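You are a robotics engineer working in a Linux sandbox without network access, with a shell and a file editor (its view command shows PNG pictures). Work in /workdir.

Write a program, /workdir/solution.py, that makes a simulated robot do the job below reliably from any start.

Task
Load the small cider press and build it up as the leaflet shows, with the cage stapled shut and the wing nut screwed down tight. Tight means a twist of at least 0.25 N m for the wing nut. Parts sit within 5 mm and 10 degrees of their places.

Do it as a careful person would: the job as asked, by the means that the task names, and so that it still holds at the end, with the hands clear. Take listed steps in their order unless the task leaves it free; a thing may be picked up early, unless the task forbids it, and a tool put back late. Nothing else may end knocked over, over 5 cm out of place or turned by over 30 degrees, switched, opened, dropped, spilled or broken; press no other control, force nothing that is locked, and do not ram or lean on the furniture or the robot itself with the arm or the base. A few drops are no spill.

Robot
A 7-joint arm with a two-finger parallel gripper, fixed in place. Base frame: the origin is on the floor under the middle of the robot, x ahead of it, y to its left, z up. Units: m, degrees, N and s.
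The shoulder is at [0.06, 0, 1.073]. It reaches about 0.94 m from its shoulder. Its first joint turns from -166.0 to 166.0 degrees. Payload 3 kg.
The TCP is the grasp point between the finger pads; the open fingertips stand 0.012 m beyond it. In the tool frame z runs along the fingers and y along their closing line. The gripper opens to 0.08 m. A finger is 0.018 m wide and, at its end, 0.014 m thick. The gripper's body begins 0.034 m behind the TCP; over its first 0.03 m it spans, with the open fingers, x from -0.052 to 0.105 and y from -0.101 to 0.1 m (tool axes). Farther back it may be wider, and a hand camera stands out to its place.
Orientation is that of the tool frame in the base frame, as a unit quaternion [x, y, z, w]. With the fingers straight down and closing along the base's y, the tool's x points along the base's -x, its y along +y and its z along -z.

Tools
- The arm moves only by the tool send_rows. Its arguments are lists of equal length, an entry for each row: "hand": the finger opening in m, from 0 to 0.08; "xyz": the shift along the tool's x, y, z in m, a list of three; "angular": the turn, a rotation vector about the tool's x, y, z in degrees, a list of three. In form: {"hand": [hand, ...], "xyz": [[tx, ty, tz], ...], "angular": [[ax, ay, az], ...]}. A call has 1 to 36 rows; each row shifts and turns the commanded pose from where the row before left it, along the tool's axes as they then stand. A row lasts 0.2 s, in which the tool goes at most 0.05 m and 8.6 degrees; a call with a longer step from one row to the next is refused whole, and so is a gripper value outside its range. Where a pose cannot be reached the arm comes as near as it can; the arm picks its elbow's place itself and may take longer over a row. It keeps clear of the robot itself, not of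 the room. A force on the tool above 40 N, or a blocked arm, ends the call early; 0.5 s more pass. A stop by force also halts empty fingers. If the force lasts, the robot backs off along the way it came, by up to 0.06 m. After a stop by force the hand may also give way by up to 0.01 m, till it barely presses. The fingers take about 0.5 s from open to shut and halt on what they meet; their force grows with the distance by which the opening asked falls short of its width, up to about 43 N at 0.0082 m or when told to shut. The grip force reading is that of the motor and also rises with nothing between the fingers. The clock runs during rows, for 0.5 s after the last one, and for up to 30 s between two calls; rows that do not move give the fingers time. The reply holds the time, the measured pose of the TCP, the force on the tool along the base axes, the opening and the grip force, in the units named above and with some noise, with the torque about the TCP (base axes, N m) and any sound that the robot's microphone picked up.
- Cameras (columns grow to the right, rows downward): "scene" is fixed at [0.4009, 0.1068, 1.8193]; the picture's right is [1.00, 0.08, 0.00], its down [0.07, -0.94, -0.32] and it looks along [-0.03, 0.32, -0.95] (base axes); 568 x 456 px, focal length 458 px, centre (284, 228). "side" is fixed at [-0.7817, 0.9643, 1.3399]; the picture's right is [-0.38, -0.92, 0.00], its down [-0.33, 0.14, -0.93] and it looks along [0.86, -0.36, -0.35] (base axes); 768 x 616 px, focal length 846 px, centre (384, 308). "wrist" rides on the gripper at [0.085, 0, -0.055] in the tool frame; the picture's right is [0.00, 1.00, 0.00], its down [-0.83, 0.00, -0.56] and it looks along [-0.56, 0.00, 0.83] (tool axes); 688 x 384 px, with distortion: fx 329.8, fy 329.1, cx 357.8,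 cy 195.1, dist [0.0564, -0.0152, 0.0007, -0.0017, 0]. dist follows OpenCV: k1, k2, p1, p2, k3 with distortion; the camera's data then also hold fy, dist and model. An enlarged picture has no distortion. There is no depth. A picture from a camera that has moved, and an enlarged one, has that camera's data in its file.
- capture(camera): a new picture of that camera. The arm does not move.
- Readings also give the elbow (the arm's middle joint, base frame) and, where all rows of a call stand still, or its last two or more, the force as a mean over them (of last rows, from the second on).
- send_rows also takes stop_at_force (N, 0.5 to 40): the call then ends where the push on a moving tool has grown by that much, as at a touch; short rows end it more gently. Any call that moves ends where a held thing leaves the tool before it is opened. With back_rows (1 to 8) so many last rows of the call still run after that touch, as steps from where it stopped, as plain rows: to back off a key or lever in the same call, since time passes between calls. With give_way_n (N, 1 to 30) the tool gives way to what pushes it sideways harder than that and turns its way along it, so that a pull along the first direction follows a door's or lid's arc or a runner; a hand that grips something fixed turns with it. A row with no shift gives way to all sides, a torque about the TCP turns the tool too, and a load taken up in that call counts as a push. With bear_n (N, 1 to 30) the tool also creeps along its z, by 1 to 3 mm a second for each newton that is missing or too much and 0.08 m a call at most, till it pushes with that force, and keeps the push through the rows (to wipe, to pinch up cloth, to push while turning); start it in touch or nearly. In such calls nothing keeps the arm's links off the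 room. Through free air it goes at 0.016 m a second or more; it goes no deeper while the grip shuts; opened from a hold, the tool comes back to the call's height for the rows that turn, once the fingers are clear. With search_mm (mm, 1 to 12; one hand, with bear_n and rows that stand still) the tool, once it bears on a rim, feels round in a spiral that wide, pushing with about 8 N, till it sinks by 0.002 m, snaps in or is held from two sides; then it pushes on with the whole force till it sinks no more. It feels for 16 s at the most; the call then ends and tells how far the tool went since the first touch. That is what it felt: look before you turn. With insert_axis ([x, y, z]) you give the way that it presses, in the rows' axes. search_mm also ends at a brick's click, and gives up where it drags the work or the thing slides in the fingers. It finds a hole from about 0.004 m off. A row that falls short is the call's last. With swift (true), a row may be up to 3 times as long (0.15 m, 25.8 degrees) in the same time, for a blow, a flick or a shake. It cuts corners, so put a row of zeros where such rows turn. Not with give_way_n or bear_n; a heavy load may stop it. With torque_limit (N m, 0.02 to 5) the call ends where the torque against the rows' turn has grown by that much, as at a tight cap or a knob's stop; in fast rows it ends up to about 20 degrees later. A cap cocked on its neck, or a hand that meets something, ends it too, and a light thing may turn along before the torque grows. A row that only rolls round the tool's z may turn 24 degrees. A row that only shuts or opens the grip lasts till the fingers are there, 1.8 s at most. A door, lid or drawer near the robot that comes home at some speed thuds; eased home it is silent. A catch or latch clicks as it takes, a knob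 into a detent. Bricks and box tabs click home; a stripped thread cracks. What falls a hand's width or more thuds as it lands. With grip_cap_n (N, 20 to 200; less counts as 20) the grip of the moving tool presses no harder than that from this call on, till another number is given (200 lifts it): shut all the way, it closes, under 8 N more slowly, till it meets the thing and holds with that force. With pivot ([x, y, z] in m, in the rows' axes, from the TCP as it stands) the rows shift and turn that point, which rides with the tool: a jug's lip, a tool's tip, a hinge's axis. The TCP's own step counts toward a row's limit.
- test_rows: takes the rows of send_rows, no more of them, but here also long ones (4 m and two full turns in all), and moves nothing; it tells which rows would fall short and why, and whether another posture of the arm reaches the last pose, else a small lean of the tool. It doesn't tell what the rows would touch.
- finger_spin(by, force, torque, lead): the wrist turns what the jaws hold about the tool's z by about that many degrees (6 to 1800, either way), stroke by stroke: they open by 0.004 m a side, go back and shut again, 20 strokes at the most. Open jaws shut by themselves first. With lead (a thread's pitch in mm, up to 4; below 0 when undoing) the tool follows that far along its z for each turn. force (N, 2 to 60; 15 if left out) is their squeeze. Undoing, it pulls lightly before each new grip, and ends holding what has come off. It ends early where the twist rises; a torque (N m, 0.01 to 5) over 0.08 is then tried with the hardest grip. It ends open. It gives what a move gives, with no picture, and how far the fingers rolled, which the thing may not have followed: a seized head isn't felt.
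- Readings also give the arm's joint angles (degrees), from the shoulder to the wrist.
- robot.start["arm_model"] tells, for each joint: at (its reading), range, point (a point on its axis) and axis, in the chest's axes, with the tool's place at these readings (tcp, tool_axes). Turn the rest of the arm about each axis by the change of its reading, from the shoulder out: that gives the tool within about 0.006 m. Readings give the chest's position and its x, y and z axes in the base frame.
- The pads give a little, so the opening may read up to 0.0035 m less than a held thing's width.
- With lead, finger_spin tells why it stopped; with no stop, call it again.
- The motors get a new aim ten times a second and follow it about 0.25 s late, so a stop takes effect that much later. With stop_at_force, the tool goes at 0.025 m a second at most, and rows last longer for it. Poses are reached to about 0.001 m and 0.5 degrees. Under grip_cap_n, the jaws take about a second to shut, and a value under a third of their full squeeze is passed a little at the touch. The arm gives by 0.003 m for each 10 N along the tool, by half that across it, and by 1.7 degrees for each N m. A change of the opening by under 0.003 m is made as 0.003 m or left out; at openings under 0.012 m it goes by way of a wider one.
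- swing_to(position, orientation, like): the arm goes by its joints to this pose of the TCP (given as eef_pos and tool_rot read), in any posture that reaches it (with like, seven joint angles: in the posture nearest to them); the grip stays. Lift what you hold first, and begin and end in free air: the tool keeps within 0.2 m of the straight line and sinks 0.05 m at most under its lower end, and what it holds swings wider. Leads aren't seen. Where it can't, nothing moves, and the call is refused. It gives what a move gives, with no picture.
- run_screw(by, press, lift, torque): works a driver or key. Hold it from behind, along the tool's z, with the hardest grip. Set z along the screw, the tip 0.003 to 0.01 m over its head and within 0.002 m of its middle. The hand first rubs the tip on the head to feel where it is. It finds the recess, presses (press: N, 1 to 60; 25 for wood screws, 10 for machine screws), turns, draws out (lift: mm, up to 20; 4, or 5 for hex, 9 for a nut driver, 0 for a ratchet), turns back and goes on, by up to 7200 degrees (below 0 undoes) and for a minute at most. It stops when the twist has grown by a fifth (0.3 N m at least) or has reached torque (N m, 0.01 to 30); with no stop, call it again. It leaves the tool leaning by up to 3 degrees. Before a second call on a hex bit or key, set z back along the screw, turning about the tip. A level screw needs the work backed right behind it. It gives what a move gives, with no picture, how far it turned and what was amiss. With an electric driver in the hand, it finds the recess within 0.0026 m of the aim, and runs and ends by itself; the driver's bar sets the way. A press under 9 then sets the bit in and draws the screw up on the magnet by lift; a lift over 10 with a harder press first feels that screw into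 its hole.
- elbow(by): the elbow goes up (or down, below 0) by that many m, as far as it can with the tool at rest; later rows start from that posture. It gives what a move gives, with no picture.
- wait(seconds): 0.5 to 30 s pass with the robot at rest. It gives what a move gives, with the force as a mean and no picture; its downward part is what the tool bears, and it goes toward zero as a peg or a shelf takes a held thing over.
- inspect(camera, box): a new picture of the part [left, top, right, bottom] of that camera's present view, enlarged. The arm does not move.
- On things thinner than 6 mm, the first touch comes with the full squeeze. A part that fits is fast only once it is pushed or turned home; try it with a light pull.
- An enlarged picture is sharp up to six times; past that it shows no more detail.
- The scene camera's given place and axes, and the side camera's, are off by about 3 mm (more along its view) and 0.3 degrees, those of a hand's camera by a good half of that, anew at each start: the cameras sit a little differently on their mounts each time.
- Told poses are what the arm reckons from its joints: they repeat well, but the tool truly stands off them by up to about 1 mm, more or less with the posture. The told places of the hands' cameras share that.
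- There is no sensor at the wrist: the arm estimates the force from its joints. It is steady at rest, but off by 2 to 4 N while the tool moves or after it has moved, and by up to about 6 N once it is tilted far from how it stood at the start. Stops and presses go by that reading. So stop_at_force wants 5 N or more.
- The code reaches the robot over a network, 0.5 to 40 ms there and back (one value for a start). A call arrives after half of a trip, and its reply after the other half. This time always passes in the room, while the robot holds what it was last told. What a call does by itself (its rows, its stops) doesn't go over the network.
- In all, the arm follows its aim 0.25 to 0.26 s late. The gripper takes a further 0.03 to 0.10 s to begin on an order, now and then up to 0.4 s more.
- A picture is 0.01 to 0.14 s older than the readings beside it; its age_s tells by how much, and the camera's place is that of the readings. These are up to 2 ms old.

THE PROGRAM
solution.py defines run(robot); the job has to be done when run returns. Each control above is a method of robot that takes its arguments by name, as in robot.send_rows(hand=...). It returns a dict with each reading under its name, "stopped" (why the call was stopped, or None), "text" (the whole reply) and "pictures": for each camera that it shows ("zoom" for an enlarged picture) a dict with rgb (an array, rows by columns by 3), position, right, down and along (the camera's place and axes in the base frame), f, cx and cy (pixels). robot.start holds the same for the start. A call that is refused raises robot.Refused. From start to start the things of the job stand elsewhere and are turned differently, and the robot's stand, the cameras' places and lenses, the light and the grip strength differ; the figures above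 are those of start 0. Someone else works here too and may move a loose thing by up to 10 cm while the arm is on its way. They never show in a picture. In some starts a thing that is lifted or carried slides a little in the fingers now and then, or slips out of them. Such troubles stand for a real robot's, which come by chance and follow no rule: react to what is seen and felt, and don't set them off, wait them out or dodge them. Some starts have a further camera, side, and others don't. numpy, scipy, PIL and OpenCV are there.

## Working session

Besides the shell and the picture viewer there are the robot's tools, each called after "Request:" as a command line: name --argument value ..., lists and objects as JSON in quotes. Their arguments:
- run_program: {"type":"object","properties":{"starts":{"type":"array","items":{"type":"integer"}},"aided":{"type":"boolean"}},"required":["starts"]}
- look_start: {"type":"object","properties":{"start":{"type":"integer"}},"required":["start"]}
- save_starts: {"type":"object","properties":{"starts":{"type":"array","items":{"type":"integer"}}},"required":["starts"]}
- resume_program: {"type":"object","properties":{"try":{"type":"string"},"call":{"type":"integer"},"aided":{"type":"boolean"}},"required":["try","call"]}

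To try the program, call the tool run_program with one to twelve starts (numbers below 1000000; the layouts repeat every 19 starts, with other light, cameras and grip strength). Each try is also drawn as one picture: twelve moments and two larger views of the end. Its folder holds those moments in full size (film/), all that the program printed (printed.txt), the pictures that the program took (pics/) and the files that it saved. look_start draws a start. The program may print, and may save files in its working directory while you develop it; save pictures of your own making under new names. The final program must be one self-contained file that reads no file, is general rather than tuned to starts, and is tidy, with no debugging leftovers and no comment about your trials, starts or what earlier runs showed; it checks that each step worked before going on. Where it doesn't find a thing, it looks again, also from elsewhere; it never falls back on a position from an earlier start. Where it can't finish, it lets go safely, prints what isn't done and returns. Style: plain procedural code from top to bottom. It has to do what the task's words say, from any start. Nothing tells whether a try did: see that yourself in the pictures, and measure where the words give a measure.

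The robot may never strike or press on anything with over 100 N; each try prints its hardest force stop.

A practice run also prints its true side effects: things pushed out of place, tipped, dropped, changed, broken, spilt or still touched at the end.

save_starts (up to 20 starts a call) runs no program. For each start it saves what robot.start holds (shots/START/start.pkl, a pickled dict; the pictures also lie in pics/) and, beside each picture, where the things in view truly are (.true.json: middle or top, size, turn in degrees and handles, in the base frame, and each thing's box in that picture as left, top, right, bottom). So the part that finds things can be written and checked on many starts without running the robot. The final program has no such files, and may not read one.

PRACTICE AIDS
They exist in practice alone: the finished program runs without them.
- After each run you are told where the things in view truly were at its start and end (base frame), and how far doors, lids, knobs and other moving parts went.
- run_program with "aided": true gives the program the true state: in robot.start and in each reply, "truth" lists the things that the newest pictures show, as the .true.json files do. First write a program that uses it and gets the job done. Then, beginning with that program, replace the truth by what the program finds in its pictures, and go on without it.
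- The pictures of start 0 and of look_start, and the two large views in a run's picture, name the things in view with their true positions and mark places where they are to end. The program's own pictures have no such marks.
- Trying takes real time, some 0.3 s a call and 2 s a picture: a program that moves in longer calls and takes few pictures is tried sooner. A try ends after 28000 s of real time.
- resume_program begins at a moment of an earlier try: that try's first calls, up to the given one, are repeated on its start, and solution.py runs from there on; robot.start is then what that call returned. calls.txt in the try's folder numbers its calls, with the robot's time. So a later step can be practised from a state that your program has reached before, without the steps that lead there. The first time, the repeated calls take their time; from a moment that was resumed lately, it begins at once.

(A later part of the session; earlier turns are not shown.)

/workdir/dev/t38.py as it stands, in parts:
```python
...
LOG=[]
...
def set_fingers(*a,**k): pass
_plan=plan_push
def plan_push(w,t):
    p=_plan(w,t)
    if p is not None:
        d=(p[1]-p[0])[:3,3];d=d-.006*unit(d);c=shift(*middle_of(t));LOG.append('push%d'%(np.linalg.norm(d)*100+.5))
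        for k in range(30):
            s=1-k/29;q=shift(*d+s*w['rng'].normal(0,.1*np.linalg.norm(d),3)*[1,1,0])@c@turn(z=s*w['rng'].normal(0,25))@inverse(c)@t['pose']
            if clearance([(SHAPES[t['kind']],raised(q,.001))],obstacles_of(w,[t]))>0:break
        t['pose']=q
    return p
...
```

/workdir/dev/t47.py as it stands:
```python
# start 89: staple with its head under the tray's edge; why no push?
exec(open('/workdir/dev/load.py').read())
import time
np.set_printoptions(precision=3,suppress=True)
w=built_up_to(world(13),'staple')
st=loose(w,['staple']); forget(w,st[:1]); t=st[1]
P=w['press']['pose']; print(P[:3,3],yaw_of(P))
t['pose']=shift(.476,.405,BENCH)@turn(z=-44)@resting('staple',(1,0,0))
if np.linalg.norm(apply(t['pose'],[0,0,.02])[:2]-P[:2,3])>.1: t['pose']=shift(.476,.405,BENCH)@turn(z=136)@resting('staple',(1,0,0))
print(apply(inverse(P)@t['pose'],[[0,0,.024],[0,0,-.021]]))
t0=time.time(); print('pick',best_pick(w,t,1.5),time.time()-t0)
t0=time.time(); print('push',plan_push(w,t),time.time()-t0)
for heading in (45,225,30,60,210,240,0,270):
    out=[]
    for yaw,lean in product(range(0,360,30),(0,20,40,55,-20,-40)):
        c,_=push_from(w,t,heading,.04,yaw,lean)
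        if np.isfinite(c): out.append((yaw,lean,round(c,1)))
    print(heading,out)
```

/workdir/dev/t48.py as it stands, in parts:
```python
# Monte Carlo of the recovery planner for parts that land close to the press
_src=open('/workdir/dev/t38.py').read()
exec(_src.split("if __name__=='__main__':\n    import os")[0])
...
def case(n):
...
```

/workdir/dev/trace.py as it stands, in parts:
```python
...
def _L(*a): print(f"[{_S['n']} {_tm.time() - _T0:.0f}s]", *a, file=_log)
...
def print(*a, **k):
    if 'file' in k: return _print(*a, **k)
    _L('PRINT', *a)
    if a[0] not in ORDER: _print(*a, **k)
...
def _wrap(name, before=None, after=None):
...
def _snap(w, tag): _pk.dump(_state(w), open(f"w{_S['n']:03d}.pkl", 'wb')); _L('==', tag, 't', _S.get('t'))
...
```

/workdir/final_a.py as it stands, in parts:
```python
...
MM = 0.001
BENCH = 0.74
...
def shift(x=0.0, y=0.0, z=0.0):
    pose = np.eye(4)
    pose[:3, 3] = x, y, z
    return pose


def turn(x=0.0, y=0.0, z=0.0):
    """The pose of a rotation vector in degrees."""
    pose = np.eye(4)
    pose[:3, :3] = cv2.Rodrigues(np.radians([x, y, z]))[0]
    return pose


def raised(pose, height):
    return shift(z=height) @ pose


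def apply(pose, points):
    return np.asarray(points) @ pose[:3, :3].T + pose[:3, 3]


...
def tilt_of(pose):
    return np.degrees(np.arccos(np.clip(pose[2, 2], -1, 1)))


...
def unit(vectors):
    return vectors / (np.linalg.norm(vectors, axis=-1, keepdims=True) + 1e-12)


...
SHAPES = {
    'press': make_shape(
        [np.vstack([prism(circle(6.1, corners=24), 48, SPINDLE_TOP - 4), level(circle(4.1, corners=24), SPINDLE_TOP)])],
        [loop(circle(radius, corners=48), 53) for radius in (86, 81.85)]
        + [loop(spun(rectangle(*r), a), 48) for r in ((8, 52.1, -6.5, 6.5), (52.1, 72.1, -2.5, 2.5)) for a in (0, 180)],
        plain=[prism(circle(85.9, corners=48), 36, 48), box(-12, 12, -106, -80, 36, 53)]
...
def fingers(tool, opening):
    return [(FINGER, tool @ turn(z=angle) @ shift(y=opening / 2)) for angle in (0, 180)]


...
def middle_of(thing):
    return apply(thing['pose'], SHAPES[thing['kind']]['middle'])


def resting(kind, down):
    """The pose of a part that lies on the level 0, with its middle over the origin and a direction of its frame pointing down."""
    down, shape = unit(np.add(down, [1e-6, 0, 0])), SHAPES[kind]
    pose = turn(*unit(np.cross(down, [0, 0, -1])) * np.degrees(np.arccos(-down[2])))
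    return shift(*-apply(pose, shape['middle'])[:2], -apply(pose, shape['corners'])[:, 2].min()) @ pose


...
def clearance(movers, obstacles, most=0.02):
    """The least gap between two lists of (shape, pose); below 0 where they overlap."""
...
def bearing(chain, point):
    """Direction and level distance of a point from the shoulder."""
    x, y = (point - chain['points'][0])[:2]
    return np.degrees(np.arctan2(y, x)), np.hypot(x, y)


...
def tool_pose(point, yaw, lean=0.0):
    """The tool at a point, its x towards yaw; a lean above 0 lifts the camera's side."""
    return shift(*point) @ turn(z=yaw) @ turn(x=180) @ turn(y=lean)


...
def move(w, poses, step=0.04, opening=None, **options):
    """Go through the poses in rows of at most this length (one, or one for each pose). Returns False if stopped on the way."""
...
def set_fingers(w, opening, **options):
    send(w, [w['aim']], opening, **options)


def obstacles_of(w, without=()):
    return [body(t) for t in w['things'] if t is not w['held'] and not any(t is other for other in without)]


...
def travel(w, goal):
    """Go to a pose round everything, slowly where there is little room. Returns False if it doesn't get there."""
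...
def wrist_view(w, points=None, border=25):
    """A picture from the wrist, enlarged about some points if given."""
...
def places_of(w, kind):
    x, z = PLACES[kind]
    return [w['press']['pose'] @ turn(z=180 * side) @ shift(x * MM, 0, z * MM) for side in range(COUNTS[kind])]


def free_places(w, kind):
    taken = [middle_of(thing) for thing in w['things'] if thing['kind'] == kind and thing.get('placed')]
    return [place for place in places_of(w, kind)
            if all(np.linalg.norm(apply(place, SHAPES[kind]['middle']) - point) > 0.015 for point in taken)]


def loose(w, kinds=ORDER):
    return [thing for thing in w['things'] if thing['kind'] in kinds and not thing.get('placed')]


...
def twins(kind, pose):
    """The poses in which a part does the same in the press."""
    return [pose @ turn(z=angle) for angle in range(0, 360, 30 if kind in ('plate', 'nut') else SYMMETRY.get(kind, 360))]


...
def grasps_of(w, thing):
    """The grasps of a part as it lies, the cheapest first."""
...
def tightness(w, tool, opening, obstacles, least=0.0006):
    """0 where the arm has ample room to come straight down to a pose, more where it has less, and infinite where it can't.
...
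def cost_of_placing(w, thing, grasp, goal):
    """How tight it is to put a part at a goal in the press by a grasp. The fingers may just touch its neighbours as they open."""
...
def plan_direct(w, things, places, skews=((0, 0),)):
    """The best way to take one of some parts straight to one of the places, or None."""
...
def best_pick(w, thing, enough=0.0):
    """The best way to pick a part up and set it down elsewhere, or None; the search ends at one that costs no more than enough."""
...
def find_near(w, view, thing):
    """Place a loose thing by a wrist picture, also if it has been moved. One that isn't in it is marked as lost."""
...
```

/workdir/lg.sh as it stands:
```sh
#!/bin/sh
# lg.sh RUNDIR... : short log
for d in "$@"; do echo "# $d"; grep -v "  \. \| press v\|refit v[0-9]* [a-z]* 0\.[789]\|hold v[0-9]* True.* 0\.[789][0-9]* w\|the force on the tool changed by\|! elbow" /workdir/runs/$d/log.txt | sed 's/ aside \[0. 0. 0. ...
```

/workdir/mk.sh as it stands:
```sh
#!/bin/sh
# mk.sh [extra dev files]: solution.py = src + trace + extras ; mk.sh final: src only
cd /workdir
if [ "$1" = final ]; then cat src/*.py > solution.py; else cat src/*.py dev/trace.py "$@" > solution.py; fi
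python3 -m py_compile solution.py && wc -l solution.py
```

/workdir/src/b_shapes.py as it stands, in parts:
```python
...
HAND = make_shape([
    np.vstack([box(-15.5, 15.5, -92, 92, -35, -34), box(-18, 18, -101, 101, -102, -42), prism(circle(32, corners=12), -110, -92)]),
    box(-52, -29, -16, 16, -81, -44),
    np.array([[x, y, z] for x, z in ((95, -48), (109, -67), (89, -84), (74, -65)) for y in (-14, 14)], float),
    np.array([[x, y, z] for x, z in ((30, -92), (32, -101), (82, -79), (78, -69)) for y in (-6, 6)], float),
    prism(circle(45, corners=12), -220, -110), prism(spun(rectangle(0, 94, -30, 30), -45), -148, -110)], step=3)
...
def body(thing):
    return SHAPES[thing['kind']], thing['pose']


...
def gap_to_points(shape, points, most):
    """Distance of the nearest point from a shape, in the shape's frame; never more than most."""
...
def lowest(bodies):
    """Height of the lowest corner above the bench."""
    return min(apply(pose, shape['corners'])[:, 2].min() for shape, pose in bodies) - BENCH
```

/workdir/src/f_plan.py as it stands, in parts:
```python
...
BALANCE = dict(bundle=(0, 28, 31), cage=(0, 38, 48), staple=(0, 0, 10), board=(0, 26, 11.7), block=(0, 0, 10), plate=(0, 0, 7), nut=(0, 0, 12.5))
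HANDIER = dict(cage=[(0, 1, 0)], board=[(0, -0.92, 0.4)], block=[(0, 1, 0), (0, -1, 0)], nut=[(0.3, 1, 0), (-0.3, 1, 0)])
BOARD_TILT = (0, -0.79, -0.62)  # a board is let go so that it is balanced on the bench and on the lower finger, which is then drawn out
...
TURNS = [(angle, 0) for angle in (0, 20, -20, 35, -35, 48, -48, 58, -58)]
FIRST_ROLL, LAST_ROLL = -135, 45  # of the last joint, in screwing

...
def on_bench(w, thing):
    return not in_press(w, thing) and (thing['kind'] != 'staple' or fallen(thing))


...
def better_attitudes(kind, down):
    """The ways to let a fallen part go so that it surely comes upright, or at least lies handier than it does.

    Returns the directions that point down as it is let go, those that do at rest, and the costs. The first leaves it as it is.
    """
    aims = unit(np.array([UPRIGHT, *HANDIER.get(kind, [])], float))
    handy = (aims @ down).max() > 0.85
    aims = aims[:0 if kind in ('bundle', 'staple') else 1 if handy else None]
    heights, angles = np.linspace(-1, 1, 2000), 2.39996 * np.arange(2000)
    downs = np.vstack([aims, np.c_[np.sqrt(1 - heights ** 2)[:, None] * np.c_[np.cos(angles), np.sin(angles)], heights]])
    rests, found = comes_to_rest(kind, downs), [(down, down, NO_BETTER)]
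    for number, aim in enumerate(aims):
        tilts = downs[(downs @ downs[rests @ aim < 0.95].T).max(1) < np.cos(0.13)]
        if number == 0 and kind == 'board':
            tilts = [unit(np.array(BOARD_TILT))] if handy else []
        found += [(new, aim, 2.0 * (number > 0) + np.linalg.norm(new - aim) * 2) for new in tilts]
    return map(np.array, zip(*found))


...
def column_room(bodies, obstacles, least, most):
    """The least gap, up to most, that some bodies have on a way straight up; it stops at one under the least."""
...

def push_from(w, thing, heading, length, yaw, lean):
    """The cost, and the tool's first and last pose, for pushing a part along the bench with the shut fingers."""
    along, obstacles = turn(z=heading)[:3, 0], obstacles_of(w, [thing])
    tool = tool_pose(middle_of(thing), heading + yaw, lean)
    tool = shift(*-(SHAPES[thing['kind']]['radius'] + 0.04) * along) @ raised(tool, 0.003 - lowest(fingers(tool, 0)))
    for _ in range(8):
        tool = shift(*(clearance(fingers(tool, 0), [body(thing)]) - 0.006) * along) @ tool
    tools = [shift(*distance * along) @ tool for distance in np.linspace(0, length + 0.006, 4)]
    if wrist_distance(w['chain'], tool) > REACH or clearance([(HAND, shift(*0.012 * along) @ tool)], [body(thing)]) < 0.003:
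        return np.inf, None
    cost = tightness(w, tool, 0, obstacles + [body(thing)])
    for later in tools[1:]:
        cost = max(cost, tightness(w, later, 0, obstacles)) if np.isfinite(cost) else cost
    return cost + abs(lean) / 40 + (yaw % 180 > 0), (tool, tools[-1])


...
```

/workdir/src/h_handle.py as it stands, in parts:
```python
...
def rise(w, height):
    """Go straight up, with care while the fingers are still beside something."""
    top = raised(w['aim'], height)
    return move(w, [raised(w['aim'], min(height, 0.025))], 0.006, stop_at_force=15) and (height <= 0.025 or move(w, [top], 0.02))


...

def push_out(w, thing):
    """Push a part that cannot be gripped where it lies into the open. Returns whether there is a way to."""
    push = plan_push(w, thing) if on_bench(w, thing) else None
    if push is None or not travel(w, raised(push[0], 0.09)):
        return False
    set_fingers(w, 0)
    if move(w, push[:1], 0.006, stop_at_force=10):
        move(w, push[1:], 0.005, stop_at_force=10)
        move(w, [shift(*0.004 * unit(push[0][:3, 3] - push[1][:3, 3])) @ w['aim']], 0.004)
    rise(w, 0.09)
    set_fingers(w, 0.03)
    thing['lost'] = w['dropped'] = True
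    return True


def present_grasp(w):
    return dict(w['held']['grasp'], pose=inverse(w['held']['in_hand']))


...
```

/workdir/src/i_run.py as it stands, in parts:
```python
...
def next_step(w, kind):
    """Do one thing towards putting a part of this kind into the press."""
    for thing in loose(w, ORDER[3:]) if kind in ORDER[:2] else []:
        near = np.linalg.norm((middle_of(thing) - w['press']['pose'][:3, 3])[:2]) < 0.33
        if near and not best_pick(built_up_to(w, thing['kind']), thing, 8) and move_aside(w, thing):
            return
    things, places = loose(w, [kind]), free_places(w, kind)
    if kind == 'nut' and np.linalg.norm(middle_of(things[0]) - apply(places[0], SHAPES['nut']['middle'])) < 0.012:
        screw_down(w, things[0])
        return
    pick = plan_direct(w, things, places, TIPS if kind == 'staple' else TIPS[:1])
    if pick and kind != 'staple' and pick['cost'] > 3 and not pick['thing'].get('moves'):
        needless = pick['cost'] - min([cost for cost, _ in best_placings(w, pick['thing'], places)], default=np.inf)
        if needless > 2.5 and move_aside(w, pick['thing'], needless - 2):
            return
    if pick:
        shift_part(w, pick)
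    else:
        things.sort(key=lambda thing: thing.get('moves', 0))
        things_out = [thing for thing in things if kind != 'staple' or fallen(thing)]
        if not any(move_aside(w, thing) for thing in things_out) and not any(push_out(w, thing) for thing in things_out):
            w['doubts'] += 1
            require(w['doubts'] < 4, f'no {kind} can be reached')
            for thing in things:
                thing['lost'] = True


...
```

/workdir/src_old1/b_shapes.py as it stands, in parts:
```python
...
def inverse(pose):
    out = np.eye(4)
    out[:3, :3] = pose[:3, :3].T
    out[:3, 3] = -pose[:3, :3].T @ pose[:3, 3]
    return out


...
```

```bash
cd /workdir && cat > dev/x_drag.py <<'EOF'


# ---- lab: drag parts by pressing the shut fingertips on top
def build(w):
    tests = [('block', (0, 35, 20), -28), ('block', (0, 35, 20), 40), ('plate', (0, 21, 8), -28), ('board', (0, 46, 12), -28), ('nut', (22, 0, 30), -28)]
    used = []
    for kind, point, lean in tests:
        thing = [t for t in loose(w, [kind]) if not any(t is u for u in used)][0]; used.append(thing)
        best = (np.inf, None)
        for heading in range(0, 360, 15):
            along = turn(z=heading)[:3, 0]
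            p = apply(thing['pose'], np.array(point) * MM)
            if kind == 'plate': p = thing['pose'][:3, 3] + .021 * along + [0, 0, .008]
            if unit((p - middle_of(thing))[:2]) @ along[:2] < .8: continue
            tool = tool_pose(p, heading + 180 * (lean > 0), lean)
            tips = np.vstack([apply(q, s['corners']) for s, q in fingers(tool, 0)]); tip = tips[tips[:, 2] < tips[:, 2].min() + 1e-4].mean(0)
            tool = shift(*p - tip) @ tool
            c = max(tightness(w, shift(*d * along) @ raised(tool, .002), 0, obstacles_of(w, [thing])) for d in (0, .04))
            if clearance([(SHAPES[kind], shift(*.04 * along) @ thing['pose'])], obstacles_of(w, [thing])) > .003 and c < best[0]: best = (c, tool, along)
        if best[1] is None: _L('LAB none', kind); continue
        _, tool, along = best; rel = inverse(thing['pose']) @ tool
        travel(w, raised(tool, .07)); set_fingers(w, 0)
        last = thing['pose']; find_near(w, wrist_view(w), thing); tool = shift(*(thing['pose'] - last)[:3, 3]) @ tool; before = middle_of(thing)
        move(w, [raised(tool, .006)], .006, stop_at_force=10); move(w, [raised(tool, -.006)], .002, stop_at_force=6)
        _L('LAB touch', kind, (w['tool'] - tool)[2, 3] / MM, w['force'])
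        down = raised(w['aim'], -.001)
        move(w, [down, shift(*.04 * along) @ down], .004, stop_at_force=15); _L('LAB end', w['force'])
        move(w, [raised(w['aim'], .07)], .01); thing['pose'] = shift(*.03 * along) @ thing['pose']; ok = find_near(w, wrist_view(w), thing)
        print('drag', kind, lean, ok, round((middle_of(thing) - before) @ along / MM), 'of 40')
EOF
./mk.sh dev/x_drag.py
```

```text
2211 solution.py
```

Request:
run_program --starts '[1]'

```text
start 1: the program ran to its end; ended at 108 s after 64 calls; force stops 0; side effects: none; picture: runs/055_start1/film.png
truly, at the start (base frame, m): pulp bundle middle [0.225, 0.404, 0.771], turned -103.0 degrees; cage half middle [0.422, 0.578, 0.786], turned -115.0 degrees; cage staple middle [0.242, 0.671, 0.767], turned -34.0 degrees; half-moon board middle [0.19, 0.557, 0.758], turned 147.0 degrees; press block middle [0.024, 0.582, 0.75], turned -25.0 degrees; pulp bundle middle [0.622, 0.013, 0.771], turned 94.0 degrees; cage half middle [0.638, 0.357, 0.786], turned 105.0 degrees; cage staple middle [0.274, 0.717, 0.767], turned -34.0 degrees; half-moon board middle [0.383, 0.268, 0.758], turned 79.0 degrees; press block middle [0.818, 0.196, 0.75], turned 74.0 degrees; pressure plate middle [0.438, 0.121, 0.75], turned 20.0 degrees; wing nut middle [0.546, 0.167, 0.755], turned 75.0 degrees
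truly, at the end (base frame, m): pulp bundle middle [0.225, 0.404, 0.771], turned -103.0 degrees; cage half middle [0.422, 0.578, 0.786], turned -115.0 degrees; cage staple middle [0.242, 0.671, 0.767], turned -34.0 degrees; half-moon board middle [0.19, 0.557, 0.758], turned 147.0 degrees; press block middle [-0.002, 0.568, 0.75], turned -22.0 degrees; pulp bundle middle [0.622, 0.013, 0.771], turned 94.0 degrees; cage half middle [0.638, 0.357, 0.786], turned 105.0 degrees; cage staple middle [0.274, 0.717, 0.767], turned -34.0 degrees; half-moon board middle [0.383, 0.268, 0.758], turned 79.0 degrees; press block middle [0.782, 0.207, 0.75], turned 74.0 degrees; pressure plate middle [0.438, 0.121, 0.75], turned 20.0 degrees; wing nut middle [0.546, 0.167, 0.755], turned 75.0 degrees
drag block -28 True 37 of 40
drag block 40 True 28 of 40
drag plate -28 True 0 of 40
The press is built up and the wing nut is tight.
```

```bash
cd /workdir && cp final_a.py solution.py && grep "LAB\|PRINT" runs/055_start1/log.txt | cut -c1-140; grep -B3 -A3 "LAB touch" runs/055_start1/log.txt | cut -c1-190 | tail -24
```

```text
[34 65s] LAB touch block 0.5593879983588623 [ 0.2 -0.3  0.5]
[35 69s] LAB end [ 1.1 -1.3  2.8]
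[37 72s] PRINT drag block -28 True 37 of 40
[48 86s] LAB touch block 1.4007784004801405 [-0.4 -1.   1.1]
[49 90s] LAB end [0.7 0.4 2.7]
[51 92s] PRINT drag block 40 True 28 of 40
[58 105s] LAB touch plate 8.858849397907264 [-0.4 -0.6  0.8]
[59 108s] LAB end [-1.7 -0.3 -0.9]
[61 110s] PRINT drag plate -28 True 0 of 40
[61 110s] LAB none board
[61 110s] LAB none nut
[61 110s] PRINT The press is built up and the wing nut is tight.
[33 64s]   . 11 rows err [ 0.1  0.5 -0.2] 0.1 z 39.5 F [ 0.5 -1.   0.2] M [-0.07  0.08  0.22] w 0.0 q [ 21  53  -6  90 -36  17  66]
[34 65s]   ! send_rows {'stop_at_force': 6} ['stopped in row 6: the force on the tool changed by as much as was asked']
[34 65s]   . 6 rows err [0.4 0.5 6.6] 0.1 z 34.3 F [ 0.2 -0.3  0.5] M [-0.01  0.07  0.09] w 0.0 q [ 21  54  -6  89 -36  17  66]
[34 65s] LAB touch block 0.5593879983588623 [ 0.2 -0.3  0.5]
[35 69s]   . 11 rows err [ 0.1 -0.4  1. ] 0.2 z 34.3 F [ 1.1 -1.3  2.8] M [0.1  0.04 0.26] w 0.0 q [ 26  49 -11  98 -38  13  72]
[35 69s] LAB end [ 1.1 -1.3  2.8]
[36 71s]   . 7 rows err [-0.3 -0.2  0.4] 0.1 z 103.7 F [ 1.7  1.5 -1.2] M [-0.35  0.15  0.12] w 0.0 q [ 24  40  -8 102 -36  18  67]
--
[47 84s]   . 11 rows err [-0.4 -0.7 -0.9] 0.2 z 38.6 F [ 0.1 -0.2  0.7] M [0.06 0.09 0.06] w 0.0 q [102  32   0 124 -78  39 -38]
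[48 86s]   ! send_rows {'stop_at_force': 6} ['stopped in row 5: the force on the tool changed by as much as was asked']
[48 86s]   . 6 rows err [-0.3 -1.   7.4] 0.2 z 34.9 F [-0.4 -1.   1.1] M [-0.04  0.08  0.01] w 0.0 q [102  32   0 124 -78  39 -38]
[48 86s] LAB touch block 1.4007784004801405 [-0.4 -1.   1.1]
[49 90s]   . 11 rows err [-0.6  0.4  0.8] 0.0 z 34.7 F [0.7 0.4 2.7] M [ 0.07  0.15 -0.08] w 0.0 q [104  32   2 125 -76  42 -36]
[49 90s] LAB end [0.7 0.4 2.7]
[50 91s]   . 7 rows err [ 0.3  0.7 -0.6] 0.0 z 103.3 F [-0.1 -0.7 -0.4] M [ 0.06 -0.02 -0.07] w 0.0 q [102  22   5 129 -70  44 -44]
--
[57 103s]   . 11 rows err [0.2 0.6 2.9] 0.3 z 30.6 F [-0.1 -0.3  2.1] M [0.01 0.08 0.17] w 0.0 q [  13   26    1  132    8   50 -172]
[58 105s]   ! send_rows {'stop_at_force': 6} ['stopped in row 3: the force on the tool changed by as much as was asked']
[58 105s]   . 8 rows err [ 0.2  0.6 14.9] 0.3 z 30.6 F [-0.4 -0.6  0.8] M [0.06 0.09 0.12] w 0.0 q [  13   26    1  132    8   50 -172]
[58 105s] LAB touch plate 8.858849397907264 [-0.4 -0.6  0.8]
[59 108s]   . 11 rows err [-0.5 -0.1  0.4] 0.3 z 30.0 F [-1.7 -0.3 -0.9] M [-0.07 -0.02  0.19] w 0.0 q [  12   30    1  124    7   53 -172]
[59 108s] LAB end [-1.7 -0.3 -0.9]
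[60 109s]   . 7 rows err [-0.5 -0.3  0.3] 0.4 z 99.9 F [ 1.2 -1.6 -1.6] M [ 0.13  0.32 -0.25] w 0.0 q [  12   21    2  126    6   61 -171]
```

```bash
cd /workdir && cp -r src src_old5 && python3 - <<'EOF'
import re
p='/workdir/src/f_plan.py'; s=open(p).read()
i=s.index("def push_from(")
new='''def behind_part(thing, tool, along):
    """The tool, with shut fingers, moved to just behind a part and close above the bench."""
    tool = shift(*-(SHAPES[thing['kind']]['radius'] + 0.04) * along) @ raised(tool, 0.003 - lowest(fingers(tool, 0)))
    for _ in range(8):
        tool = shift(*(clearance(fingers(tool, 0), [body(thing)]) - 0.006) * along) @ tool
    return tool


def upon_part(thing, tool, along, share):
    """The same with the fingertips on the part, a share of the way to its front; None where they find no level face there."""
    shape, corners = SHAPES[thing['kind']], apply(thing['pose'], SHAPES[thing['kind']]['corners'])
    front = corners[corners @ along > (corners @ along).max() - 0.002].mean(0)
    tool = shift(*share * (front - tool[:3, 3])[:2], corners[:, 2].max() - BENCH - lowest(fingers(tool, 0))) @ tool
    for _ in range(8):
        tool = raised(tool, -min(clearance(fingers(tool, 0), [body(thing)]), lowest(fingers(tool, 0))))
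    tips = np.vstack([apply(pose, finger['probes']) for finger, pose in fingers(tool, 0)])
    tips = tips[tips[:, 2] < tips[:, 2].min() + 0.0003]
    gaps = [gap_to_points(shape, apply(inverse(thing['pose']), tips + ahead * along), 0.002) for ahead in (0, 0.003)]
    return raised(tool, 0.002) if max(gaps) < 0.001 and tips[0, 2] > BENCH + 0.004 else None


def open_ends(w, thing, along):
    """The (cost, length) of the ways along which a part can slide in a direction: the more in the open it ends, the cheaper."""
    shape, obstacles, middle = SHAPES[thing['kind']], obstacles_of(w, [thing]), middle_of(thing)
    least, ends = clearance([(shape, raised(thing['pose'], 0.002))], obstacles, 0.004) - 0.001, []
    for steps in range(1, 17):
        way = 0.01 * steps * along
        part, inside = [(shape, shift(*way) @ raised(thing['pose'], 0.002))], apply(inverse(w['press']['pose']), middle + way)[1] + w['edge']
        if inside < shape['radius'] + 0.02 or clearance(part, obstacles, 0.004) < least:
            break
        if steps % 2 == 0 and steps > 2:
            crowding, far = 0.12 - column_room(part, obstacles, 0, 0.12), max(0, bearing(w['chain'], middle + way)[1] - 0.68)
            ends.append((crowding / 0.015 + far / 0.01 + steps / 8, 0.01 * steps))
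    return ends


def plan_slide(w, thing):
    """How to slide a part that is hemmed in, or too far off, into the open with the shut fingers, or None.

    They push it from behind, or draw it by its top. Gives the tool's first pose, its shift, and whether it is drawn.
    """
    obstacles, best = obstacles_of(w, [thing]), (np.inf, None)
    ends = {heading: open_ends(w, thing, turn(z=heading)[:3, 0]) for heading in range(0, 360, 15)}
    headings = sorted(filter(ends.get, ends), key=lambda heading: min(ends[heading]))
    for heading, (share, yaw, lean) in product(headings, SLIDES):
        along, cost = turn(z=heading)[:3, 0], abs(lean) / 40 + (yaw % 180 > 0) + (share > 0)
        if cost + min(ends[heading])[0] + 0.5 >= best[0]:
            continue
        tool = tool_pose(middle_of(thing), heading + yaw, lean)
        tool = upon_part(thing, tool, along, share) if share else behind_part(thing, tool, along)
        if tool is None or clearance([(HAND, shift(*0.012 * along) @ tool)], [body(thing)]) < 0.003:
            continue
        tight = tightness(w, tool, 0, obstacles + [body(thing)])
        for end_cost, length in ends[heading]:
            if cost + tight + min(ends[heading])[0] < best[0]:
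                tight = max(tight, tightness(w, shift(*length * along) @ tool, 0, obstacles))
                best = min(best, (cost + tight + end_cost, (tool, (length + 0.006) * along, share > 0)), key=lambda b: b[0])
    return best[1]
'''
s=s[:i]+new
s=s.replace('''FIRST_ROLL, LAST_ROLL''','''# Ways to slide a part: where the fingers go (0 is behind it, more is on its top), and their yaw from its way and their lean.
SLIDES = [*product([0], range(0, 360, 30), (0, 20, 40, -17, -28)), *product((0.85, 0.7, 0.55, 0.3), (0, 30, -30), (0, -17, -28)),
          *product((0.85, 0.7, 0.55, 0.3), (180, 150, 210), (20, 40))]
FIRST_ROLL, LAST_ROLL''',1)
open(p,'w').write(s)
p='/workdir/src/h_handle.py'; s=open(p).read()
i=s.index("def push_out("); j=s.index("def present_grasp")
s=s[:i]+'''def slide_out(w, thing):
    """Push or draw a part that cannot be gripped where it lies into the open. Returns whether there is a way to."""
    slide = plan_slide(w, thing) if on_bench(w, thing) else None
    if slide is None or not travel(w, raised(slide[0], 0.09)):
        return False
    first, way, drawn = slide
    set_fingers(w, 0)
    ready = move(w, [raised(first, 0.004 * drawn)], 0.006, stop_at_force=10)
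    if ready and (not drawn or not move(w, [raised(first, -0.007)], 0.002, stop_at_force=6)):
        first = raised(w['aim'], -0.0015 * drawn)
        move(w, [first, shift(*way) @ first], 0.005, stop_at_force=12)
        if not drawn:
            move(w, [shift(*-0.004 * unit(way)) @ w['aim']], 0.004)
    rise(w, 0.09)
    set_fingers(w, 0.03)
    thing['lost'] = w['dropped'] = True
    return True


'''+s[j:]
open(p,'w').write(s)
p='/workdir/src/i_run.py'; s=open(p).read(); s=s.replace('push_out(','slide_out('); open(p,'w').write(s)
p='/workdir/dev/t38.py'; s=open(p).read()
i=s.index("_plan=plan_push"); j=s.index("        for k in range(30):")
s=s[:i]+'''_plan=plan_slide
def plan_slide(w,t):
    p=_plan(w,t)
    if p is not None:
        d=p[1];d=d-.006*unit(d);c=shift(*middle_of(t));LOG.append(('drag%d' if p[2] else 'push%d')%(np.linalg.norm(d)*100+.5))
'''+s[j:]
open(p,'w').write(s)
EOF
grep -n "probes" src/b_shapes.py | head; export OMP_NUM_THREADS=1 OPENBLAS_NUM_THREADS=1; time timeout 570 python3 dev/t48.py 0 12 15 20 26 37 38 39 40 47 54 55 57
```

```text
127:                solids=[s * MM for s in solids], corners=corners, probes=np.vstack([corners, points[cells]]),
241:                most = min(most, gap_to_points(other, apply(relative, shape['probes']), reach),
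242:                           gap_to_points(shape, apply(inverse(relative), other['probes']), reach))
ok 9 of 13 steps [0 0 3 4 0 1 0 0 0 1] {'block': '1/1', 'board': '1/1', 'staple': '1/3', 'plate': '1/3', 'nut': '3/3', 'cage': '2/2'}
FAIL 0 plate [ 0. -0. -1.] at [86. 15.] d 88 r 0.63 ERR 30s
ok   12 block [ 0. -0. -1.] at [ 13. -96.] d 97 r 0.52 drag14 in 25s
ok   15 nut [-0.3  1.  -0. ] at [100.  39.] d 107 r 0.55 drag16 in 6s
ok   20 plate [ 0. -0.  1.] at [ 42. -81.] d 91 r 0.48 drag14 mv in 9s
FAIL 26 plate [ 0. -0. -1.] at [78. 43.] d 89 r 0.65 push4 ERR 49s
ok   37 staple [ 0.  1. -0.] at [ 89. -13.] d 89 r 0.64 drag8 mv in 7s
FAIL 38 staple [ 1. -0. -0.] at [-95.  27.] d 98 r 0.70 ERR 9s
ok   39 nut [-0.3  1.  -0. ] at [ 69. -64.] d 94 r 0.49 drag16 in 3s
ok   40 board [ 0.  -0.9  0.4] at [  39. -114.] d 120 r 0.50 drag4 mv in 5s
ok   47 cage [ 0. -1. -0.] at [ 79. 124.] d 147 r 0.76 drag6 drag4 drag4 mv in 10s
FAIL 54 staple [ 0.  1. -0.] at [-90.  11.] d 90 r 0.68 drag10 push10 push4 push4 push4 push4 push4 push4 push4 push4 251s
ok   55 nut [0.  0.7 0.7] at [98. 17.] d 99 r 0.68 drag16 mv in 4s
ok   57 cage [ 0.  1. -0.] at [116.  64.] d 133 r 0.68 drag4 push4 drag4 push4 drag4 push4 drag4 mv in 88s
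real	5m25.370s
user	8m13.336s
sys	0m0.529s
```

```bash
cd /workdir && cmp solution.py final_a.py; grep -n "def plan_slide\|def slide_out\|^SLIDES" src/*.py
```

```text
src/f_plan.py:53:SLIDES = [*product([0], range(0, 360, 30), (0, 20, 40, -17, -28)), *product((0.85, 0.7, 0.55, 0.3), (0, 30, -30), (0, -17, -28)),
src/f_plan.py:457:def plan_slide(w, thing):
src/h_handle.py:188:def slide_out(w, thing):
```

View /workdir/a.png

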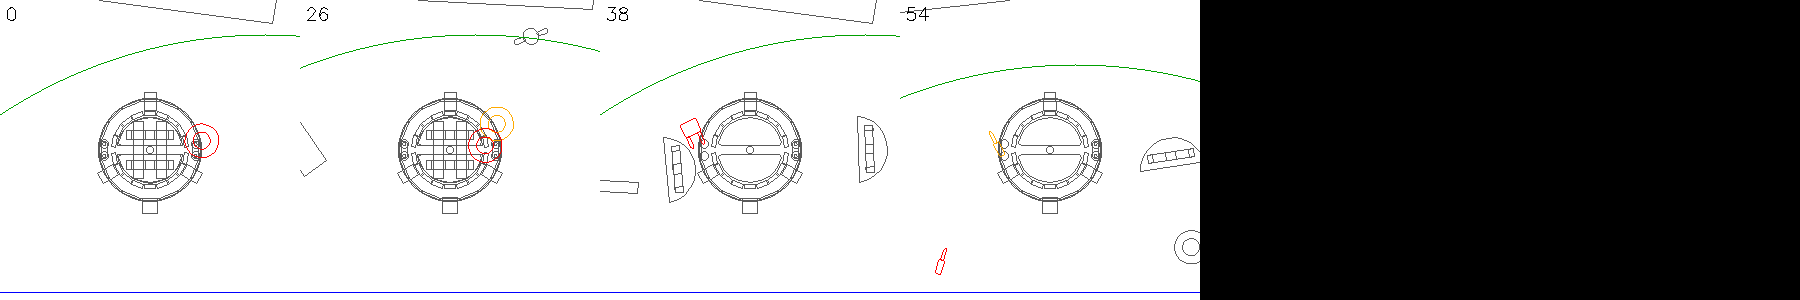

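```bash
cd /workdir && export OMP_NUM_THREADS=1 OPENBLAS_NUM_THREADS=1 && cat > dev/t49.py <<'EOF'
exec(open('/workdir/dev/t48.py').read().split("if __name__=='__main__':\n    ns")[0])
w,t,rng=case(54);P=w['press']['pose']
print([ (inverse(P)@p)[:3,3] for p in free_places(w,'staple')])
for yaw in range(0,360,45):
    t['pose']=P@shift(-.18,-.18)@turn(z=yaw)@resting('staple',(0,1,0))
    d=plan_direct(w,[t],free_places(w,'staple')); p=best_pick(w,t,1.5)
    print(yaw,d and round(d['cost'],1),p and (round(p['cost'],1),p['grasp']['lean']))
for g in grasps_of(w,t):
    print(g['lean'],g['pose'][:3,3]/MM,round(tilt_of(g['pose'])),round(g['cost'],1),g['later'],[round(cost_of_placing(w,t,g,goal),1) for pl in places_of(w,'staple') for goal in twins('staple',pl)])
EOF
python3 dev/t49.py
```

```text
[array([-0.08,  0.  ,  0.13])]
0 None (np.float64(11.4), 45)
45 None (np.float64(11.4), 45)
90 None (np.float64(11.4), 45)
135 None (np.float64(11.4), 45)
180 None (np.float64(11.4), 45)
225 None (np.float64(11.4), 45)
270 None (np.float64(11.4), 45)
315 None (np.float64(11.6), -31)
45 [ 0.   -0.82 18.  ] 135 1.4 10.0 [np.float64(8.1), inf, inf, inf]
38 [ 0.   -1.18 18.  ] 128 1.5 10.0 [inf, inf, inf, inf]
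-31 [-0.   -1.34 18.  ] 121 1.6 10.0 [inf, inf, inf, inf]
31 [ 0.   -1.34 18.  ] 121 1.6 10.0 [inf, inf, inf, inf]
-24 [-0.   -1.29 18.  ] 114 1.6 10.0 [inf, inf, inf, inf]
24 [ 0.   -1.29 18.  ] 114 1.6 10.0 [inf, inf, inf, inf]
-17 [-0.   -1.03 18.  ] 107 1.7 10.0 [inf, inf, inf, inf]
17 [ 0.   -1.03 18.  ] 107 1.7 10.0 [inf, inf, inf, inf]
-9 [-0.  -0.5 18. ] 99 1.7 10.0 [inf, inf, inf, inf]
9 [ 0.  -0.5 18. ] 99 1.7 10.0 [inf, inf, inf, inf]
0 [-0.   0.4 18. ] 90 1.7 10.0 [inf, inf, inf, inf]
0 [ 0.   0.4 18. ] 90 1.7 10.0 [inf, inf, inf, inf]
9 [-0.  -0.5 18. ] 81 2.0 10.0 [inf, inf, inf, inf]
-9 [ 0.  -0.5 18. ] 81 2.0 10.0 [inf, inf, inf, inf]
17 [-0.   -1.03 18.  ] 73 2.2 10.0 [inf, inf, inf, inf]
-17 [ 0.   -1.03 18.  ] 73 2.2 10.0 [inf, inf, inf, inf]
24 [-0.   -1.29 18.  ] 66 2.4 10.0 [inf, inf, inf, inf]
-24 [ 0.   -1.29 18.  ] 66 2.4 10.0 [inf, inf, inf, inf]
31 [-0.   -1.34 18.  ] 59 2.6 10.0 [inf, inf, inf, inf]
-31 [ 0.   -1.34 18.  ] 59 2.6 10.0 [inf, inf, inf, inf]
38 [-0.   -1.18 18.  ] 52 2.8 10.0 [inf, inf, inf, inf]
45 [-0.   -0.82 18.  ] 45 2.9 10.0 [inf, inf, inf, inf]
```

```bash
cd /workdir && export OMP_NUM_THREADS=1 OPENBLAS_NUM_THREADS=1 && python3 - <<'EOF'
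import sys
sys.path.insert(0,'dev'); from ed import sub
sub('f_plan.py',"HANDIER = dict(cage=[(0, 1, 0)], board=[(0, -0.92, 0.4)], block=[(0, 1, 0), (0, -1, 0)], nut=[(0.3, 1, 0), (-0.3, 1, 0)])",
"HANDIER = dict(cage=[(0, 1, 0)], staple=[(1, 0, 0), (-1, 0, 0)], board=[(0, -0.92, 0.4)], block=[(0, 1, 0), (0, -1, 0)],\n               nut=[(0.3, 1, 0), (-0.3, 1, 0)])")
sub('f_plan.py',"aims = aims[:0 if kind in ('bundle', 'staple') else 1 if handy else None]","aims = aims[:0 if kind == 'bundle' else 1 if handy else None]")
sub('f_plan.py','''    least, ends = clearance([(shape, raised(thing['pose'], 0.002))], obstacles, 0.004) - 0.001, []
    for steps in range(1, 17):
        way = 0.01 * steps * along
        part, inside = [(shape, shift(*way) @ raised(thing['pose'], 0.002))], apply(inverse(w['press']['pose']), middle + way)[1] + w['edge']
        if inside < shape['radius'] + 0.02 or clearance(part, obstacles, 0.004) < least:
            break
''','''    least, ends = clearance([(shape, raised(thing['pose'], 0.002))], obstacles, 0.004) - 0.001, []
    nearest = min(0.12, np.linalg.norm((middle - w['press']['pose'][:3, 3])[:2]) - 0.003)
    for steps in range(1, 17):
        way = 0.01 * steps * along
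        part, (x, y, _) = [(shape, shift(*way) @ raised(thing['pose'], 0.002))], apply(inverse(w['press']['pose']), middle + way)
        if y + w['edge'] < shape['radius'] + 0.02 or np.hypot(x, y) < nearest or clearance(part, obstacles, 0.004) < least:
            break
''')
EOF
python3 dev/t49.py | head -14; python3 dev/t47.py 2>&1 | head -0; sed -i 's/plan_push(w,t)/plan_slide(w,t)/; /^for heading in/,$d' dev/t47.py; python3 dev/t47.py; time timeout 500 python3 dev/t48.py 26 54 57 47
```

```text
[array([-0.08,  0.  ,  0.13])]
0 None (np.float64(5.6), 45)
45 None (np.float64(5.6), 45)
90 None (np.float64(5.6), 45)
135 None (np.float64(5.6), 45)
180 None (np.float64(5.6), 45)
225 None (np.float64(5.6), 45)
270 None (np.float64(5.6), 45)
315 None (np.float64(5.8), -31)
45 [ 0.   -0.82 18.  ] 135 1.4 4.214516405540092 [np.float64(8.1), inf, inf, inf]
38 [ 0.   -1.18 18.  ] 128 1.5 4.22143881429001 [inf, inf, inf, inf]
-31 [-0.   -1.34 18.  ] 121 1.6 4.2565915257176945 [inf, inf, inf, inf]
31 [ 0.   -1.34 18.  ] 121 1.6 4.256591525717694 [inf, inf, inf, inf]
-24 [-0.   -1.29 18.  ] 114 1.6 4.31209296929178 [inf, inf, inf, inf]
[0.389 0.46  0.74 ] -45.0
[[0.078 0.023 0.005]
 [0.123 0.023 0.005]]
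pick None 1.094172477722168
push (array([[ 0.853, -0.259, -0.453,  0.492],
       [-0.229, -0.966,  0.122,  0.399],
       [-0.469,  0.   , -0.883,  0.763],
       [ 0.   ,  0.   ,  0.   ,  1.   ]]), array([ 0.141, -0.038,  0.   ]), True) 1.0853400230407715
ok 3 of 4 steps [0 0 0 1 0 1 0 0 0 1] {'cage': '2/2', 'plate': '0/1', 'block': '0/0', 'staple': '1/1', 'nut': '0/0', 'board': '0/0'}
FAIL 26 plate [ 0. -0. -1.] at [78. 43.] d 89 r 0.65 ERR 25s
ok   54 staple [ 0.  1. -0.] at [-90.  11.] d 90 r 0.68 drag10 mv in 6s
ok   57 cage [ 0.  1. -0.] at [116.  64.] d 133 r 0.68 drag4 push4 drag4 push4 drag4 push4 drag4 mv in 86s
ok   47 cage [ 0. -1. -0.] at [ 79. 124.] d 147 r 0.76 drag6 drag4 drag4 mv in 10s
real	1m32.168s
user	2m6.624s
sys	0m0.224s
```

```bash
cd /workdir && cat >> dev/trace.py <<'EOF'
_wrap('plan_slide', lambda w, t: _snap(w, 'slide %s %s' % (t['kind'], middle_of(t).round(3).tolist())), lambda r, c, w, t: _L('slide', r and ((r[1] / MM).round(), r[2], 'tilt', round(180 - tilt_of(r[0])))))
EOF
./mk.sh
```

```text
2215 solution.py
```

Request:
run_program --starts '[89,91,92]'

```text
start 89: the program ran to its end; ended at 616 s after 402 calls; force stops 0; side effects: none; picture: runs/056_start89/film.png
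truly, at the start (base frame, m): pulp bundle middle [0.187, 0.453, 0.771], turned -153.0 degrees; cage half middle [0.475, 0.581, 0.786], turned 167.0 degrees; cage staple middle [0.209, 0.668, 0.767], turned -28.0 degrees; half-moon board middle [0.265, 0.564, 0.758], turned 82.0 degrees; press block middle [0.039, 0.604, 0.75], turned -94.0 degrees; pulp bundle middle [0.237, 0.384, 0.771], turned 43.0 degrees; cage half middle [0.591, 0.437, 0.786], turned -156.0 degrees; cage staple middle [0.235, 0.718, 0.767], turned -28.0 degrees; half-moon board middle [0.394, 0.282, 0.758], turned 105.0 degrees; press block middle [0.613, 0.206, 0.75], turned -65.0 degrees; pressure plate middle [0.625, 0.034, 0.75], turned 119.0 degrees; wing nut middle [0.444, 0.131, 0.755], turned 124.0 degrees
truly, at the end (base frame, m): pulp bundle middle [0.366, 0.438, 0.815], turned 134.0 degrees; cage half middle [0.364, 0.435, 0.83], turned 136.0 degrees; cage staple middle [0.335, 0.513, 0.871], turned -48.0 degrees; half-moon board middle [0.366, 0.438, 0.864], turned 135.0 degrees; press block middle [0.378, 0.476, 0.888], turned -47.0 degrees; pulp bundle middle [0.411, 0.483, 0.815], turned -44.0 degrees; cage half middle [0.414, 0.485, 0.83], turned -45.0 degrees; cage staple middle [0.444, 0.407, 0.871], turned -48.0 degrees; half-moon board middle [0.413, 0.481, 0.864], turned -45.0 degrees; press block middle [0.404, 0.448, 0.888], turned -48.0 degrees; pressure plate middle [0.389, 0.46, 0.908], turned 130.0 degrees; wing nut middle [0.389, 0.46, 0.934], turned 122.0 degrees; leaflet middle [0.662, 0.669, 0.873], turned -45.0 degrees; staple block middle [0.222, 0.693, 0.753], turned -28.0 degrees
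The press is built up and the wing nut is tight.

start 91: the program ran to its end; ended at 637 s after 419 calls; force stops 0; side effects: none; picture: runs/056_start91/film.png
truly, at the start (base frame, m): pulp bundle middle [0.165, 0.557, 0.771], turned 38.0 degrees; cage half middle [0.336, 0.6, 0.786], turned -140.0 degrees; cage staple middle [0.14, 0.67, 0.767], turned -15.0 degrees; half-moon board middle [0.401, 0.528, 0.758], turned -139.0 degrees; press block middle [0.012, 0.635, 0.75], turned -66.0 degrees; pulp bundle middle [0.43, 0.219, 0.771], turned 100.0 degrees; cage half middle [0.547, 0.362, 0.786], turned 61.0 degrees; cage staple middle [0.154, 0.724, 0.767], turned -15.0 degrees; half-moon board middle [0.568, 0.17, 0.758], turned 52.0 degrees; press block middle [0.63, 0.05, 0.75], turned 25.0 degrees; pressure plate middle [0.808, 0.202, 0.75], turned 64.0 degrees; wing nut middle [0.682, 0.21, 0.755], turned 163.0 degrees
truly, at the end (base frame, m): pulp bundle middle [0.411, 0.412, 0.815], turned -42.0 degrees; cage half middle [0.364, 0.365, 0.83], turned 134.0 degrees; cage staple middle [0.337, 0.444, 0.871], turned -43.0 degrees; half-moon board middle [0.412, 0.413, 0.864], turned -45.0 degrees; press block middle [0.375, 0.403, 0.888], turned -44.0 degrees; pulp bundle middle [0.367, 0.367, 0.815], turned 135.0 degrees; cage half middle [0.415, 0.414, 0.83], turned -46.0 degrees; cage staple middle [0.442, 0.334, 0.871], turned -46.0 degrees; half-moon board middle [0.367, 0.366, 0.864], turned 135.0 degrees; press block middle [0.403, 0.377, 0.888], turned 136.0 degrees; pressure plate middle [0.389, 0.39, 0.908], turned 79.0 degrees; wing nut middle [0.389, 0.389, 0.934], turned 149.0 degrees; leaflet middle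 [0.601, 0.676, 0.873], turned -41.0 degrees
The press is built up and the wing nut is tight.

start 92: the program ran to its end; ended at 675 s after 440 calls; force stops 0; side effects: none; picture: runs/056_start92/film.png
truly, at the start (base frame, m): pulp bundle middle [0.198, 0.59, 0.771], turned 139.0 degrees; cage half middle [0.524, 0.667, 0.786], turned 146.0 degrees; cage staple middle [0.161, 0.693, 0.767], turned -42.0 degrees; half-moon board middle [0.343, 0.77, 0.758], turned -78.0 degrees; press block middle [0.152, 0.832, 0.75], turned -77.0 degrees; pulp bundle middle [0.389, 0.389, 0.771], turned -30.0 degrees; cage half middle [0.738, 0.444, 0.786], turned 95.0 degrees; cage staple middle [0.199, 0.734, 0.767], turned -42.0 degrees; half-moon board middle [0.634, 0.35, 0.758], turned -37.0 degrees; press block middle [0.79, 0.24, 0.75], turned -20.0 degrees; pressure plate middle [0.547, 0.214, 0.75], turned -73.0 degrees; wing nut middle [0.701, 0.219, 0.755], turned -45.0 degrees
truly, at the end (base frame, m): pulp bundle middle [0.473, 0.473, 0.815], turned 135.0 degrees; cage half middle [0.52, 0.521, 0.83], turned -44.0 degrees; cage staple middle [0.441, 0.548, 0.871], turned -45.0 degrees; half-moon board middle [0.473, 0.474, 0.864], turned 135.0 degrees; press block middle [0.481, 0.51, 0.888], turned -45.0 degrees; pulp bundle middle [0.517, 0.517, 0.815], turned -44.0 degrees; cage half middle [0.47, 0.471, 0.83], turned 136.0 degrees; cage staple middle [0.55, 0.443, 0.871], turned -46.0 degrees; half-moon board middle [0.517, 0.518, 0.864], turned -45.0 degrees; press block middle [0.509, 0.483, 0.888], turned -45.0 degrees; pressure plate middle [0.495, 0.496, 0.908], turned -69.0 degrees; wing nut middle [0.495, 0.495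, 0.934], turned -59.0 degrees; leaflet middle [0.672, 0.805, 0.873], turned -40.0 degrees
The press is built up and the wing nut is tight.
```

```bash
cd /workdir && cp final_a.py solution.py; for d in 054_start91 054_start92; do echo $d; awk '{c=substr($4,1,2); if(c=="se")c="r"; else if(c=="sw")c="s"; else c="I"; if(c=="I") printf "%s%d ", c,$1; else printf "%s", c}' runs/$d/calls.txt | fold -w 230; echo; done; head -3 runs/054_start91/calls.txt; W=130 ./lg.sh 056_start89 056_start91 056_start92 | grep -v "nut gap\|found v[0-9]* \[\]" | grep -v " True \[\|== pick\|survey\|refit v[0-9]* [a-z]* 0\.[56]\|== screw\|torque grew\|is built up\|lower False calls 1$\|travel failed\|tighten True\| end " | head -40
```

```text
054_start91
rssssrssI9 I10 I11 I12 I13 I14 I15 I16 I17 rsssssrI25 rI27 rI29 rssrI34 rI36 rrrrrI42 rssI46 rrrrrrI53 rrI56 rI58 rrrrrI64 rI66 rrrrrrrI74 rrssrI80 rI82 rrrrI87 rI89 rrrrrrrI97 rssrI102 rI104 rrrI108 rI110 rrrrrrI117 rsssrI123 rI1
25 rrrrI130 rI132 rrrrrrrI140 rsrI144 rI146 rrrrrI152 rI154 rrrrrrI161 rssrI166 rI168 rrrrrI174 rI176 rrrrrrI183 rssrI188 rI190 rrrI194 rI196 rrrrrrrI204 rssrI209 rI211 rrrrrI217 rsssI222 rrrrrI228 rsrI232 rI234 rrrrrI240 rI242 rr
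rrrrrI250 rrI253 rI255 rrrrI260 rI262 rrrrrrrI270 rssrI275 rI277 rrrrrI283 rI285 rrrrrrrrrrrI297 rrrrrrI304 rrrrrrI311 rrrrrI317 rrrrrrI324 rrrrrrI331 rrrrrrI338 rrrrrrI345 rrrrrI351 rrrrrI357 rrrrrI363 rrrrI368 rrrrrI374 rrrrrrrr
rrrrI387 rrrr
054_start92
rssssrssI9 I10 I11 I12 I13 I14 I15 I16 I17 rsssssI24 rI26 rI28 rrI31 rI33 rrrrrI39 rI41 rrrrrrrI49 rssrI54 rI56 rrrrI61 rI63 rrrrrrrI71 rrrI75 rI77 rrrrrI83 rI85 rrrrrrrI93 rssrI98 rrrI102 rI104 rrrrsssrI113 rrsssrI120 rI122 rrrI1
26 rI128 rrrrrI134 rsssrI140 rI142 rrrI146 rrssI151 rrrrI156 rrrrrrrI164 rssrI169 rI171 rrrrI176 rI178 rrrrrrrI186 rrI189 rI191 rrrrI196 rsssI201 rrrrrrrI209 rrI212 rI214 rrrrrI220 rI222 rrrrrI228 rsssrI234 rI236 rrrrI241 rI243 rr
rrrI249 rrI252 rI254 rrrrrI260 rssI264 rrrrrI270 rrI273 rI275 rrrrrI281 rI283 rrrrrrrI291 rssrI296 rI298 rrrI302 rI304 rrrrrrI311 rssrI316 rI318 rrrrI323 rI325 rrrrrrrI333 rssrI338 rI340 rrrrrI346 rI348 rI350 rrrrrrI357 rsssrI363 
rI365 rrrI369 rI371 rrrrrrsssrrrI384 rrrrrI390 rrrrrrI397 rrrrrrI404 rrrrrI410 rrrrI415 rrrrrI421 rrrrI426 rrrrrrI433 rrrrI438 rrrrrrI445 rrrrrrI452 rrrrrI458 rrrrrrrrrrrrI471 rrrr
1 3.6 s send_rows
2 4.6 s swing_to
3 5.6 s swing_to
# 056_start89
125   ! send_rows {} ['heard: thud', 'stopped in row 23: the held thing left the tool']
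126 == look round ['staple']
132 refit v28 staple 0 [-0.  0.  0.] [-0.  0.  0.]
132 found v28 [('staple', [0.527, 0.444, 0.745], 16, None)]
284 refit v65 nut 0 [0. 0. 0.] [-0. -0.  0.]
285 == look round ['nut']
289 found v66 [('nut', [0.539, 0.104, 0.755], 120, None)]
# 056_start91
98 refit v20 cage 0 [ 0. -0.  0.] [-0. -0. -0.]
153 lower False calls 2
153 == bench [0.14 0.67]
# 056_start92
124 lower True calls 24
173 refit v36 board 0 [0. 0. 0.] [ 0.  0. -0.]
213 == bench [0.21 0.55]
275 == bench [0.21 0.6 ]
```

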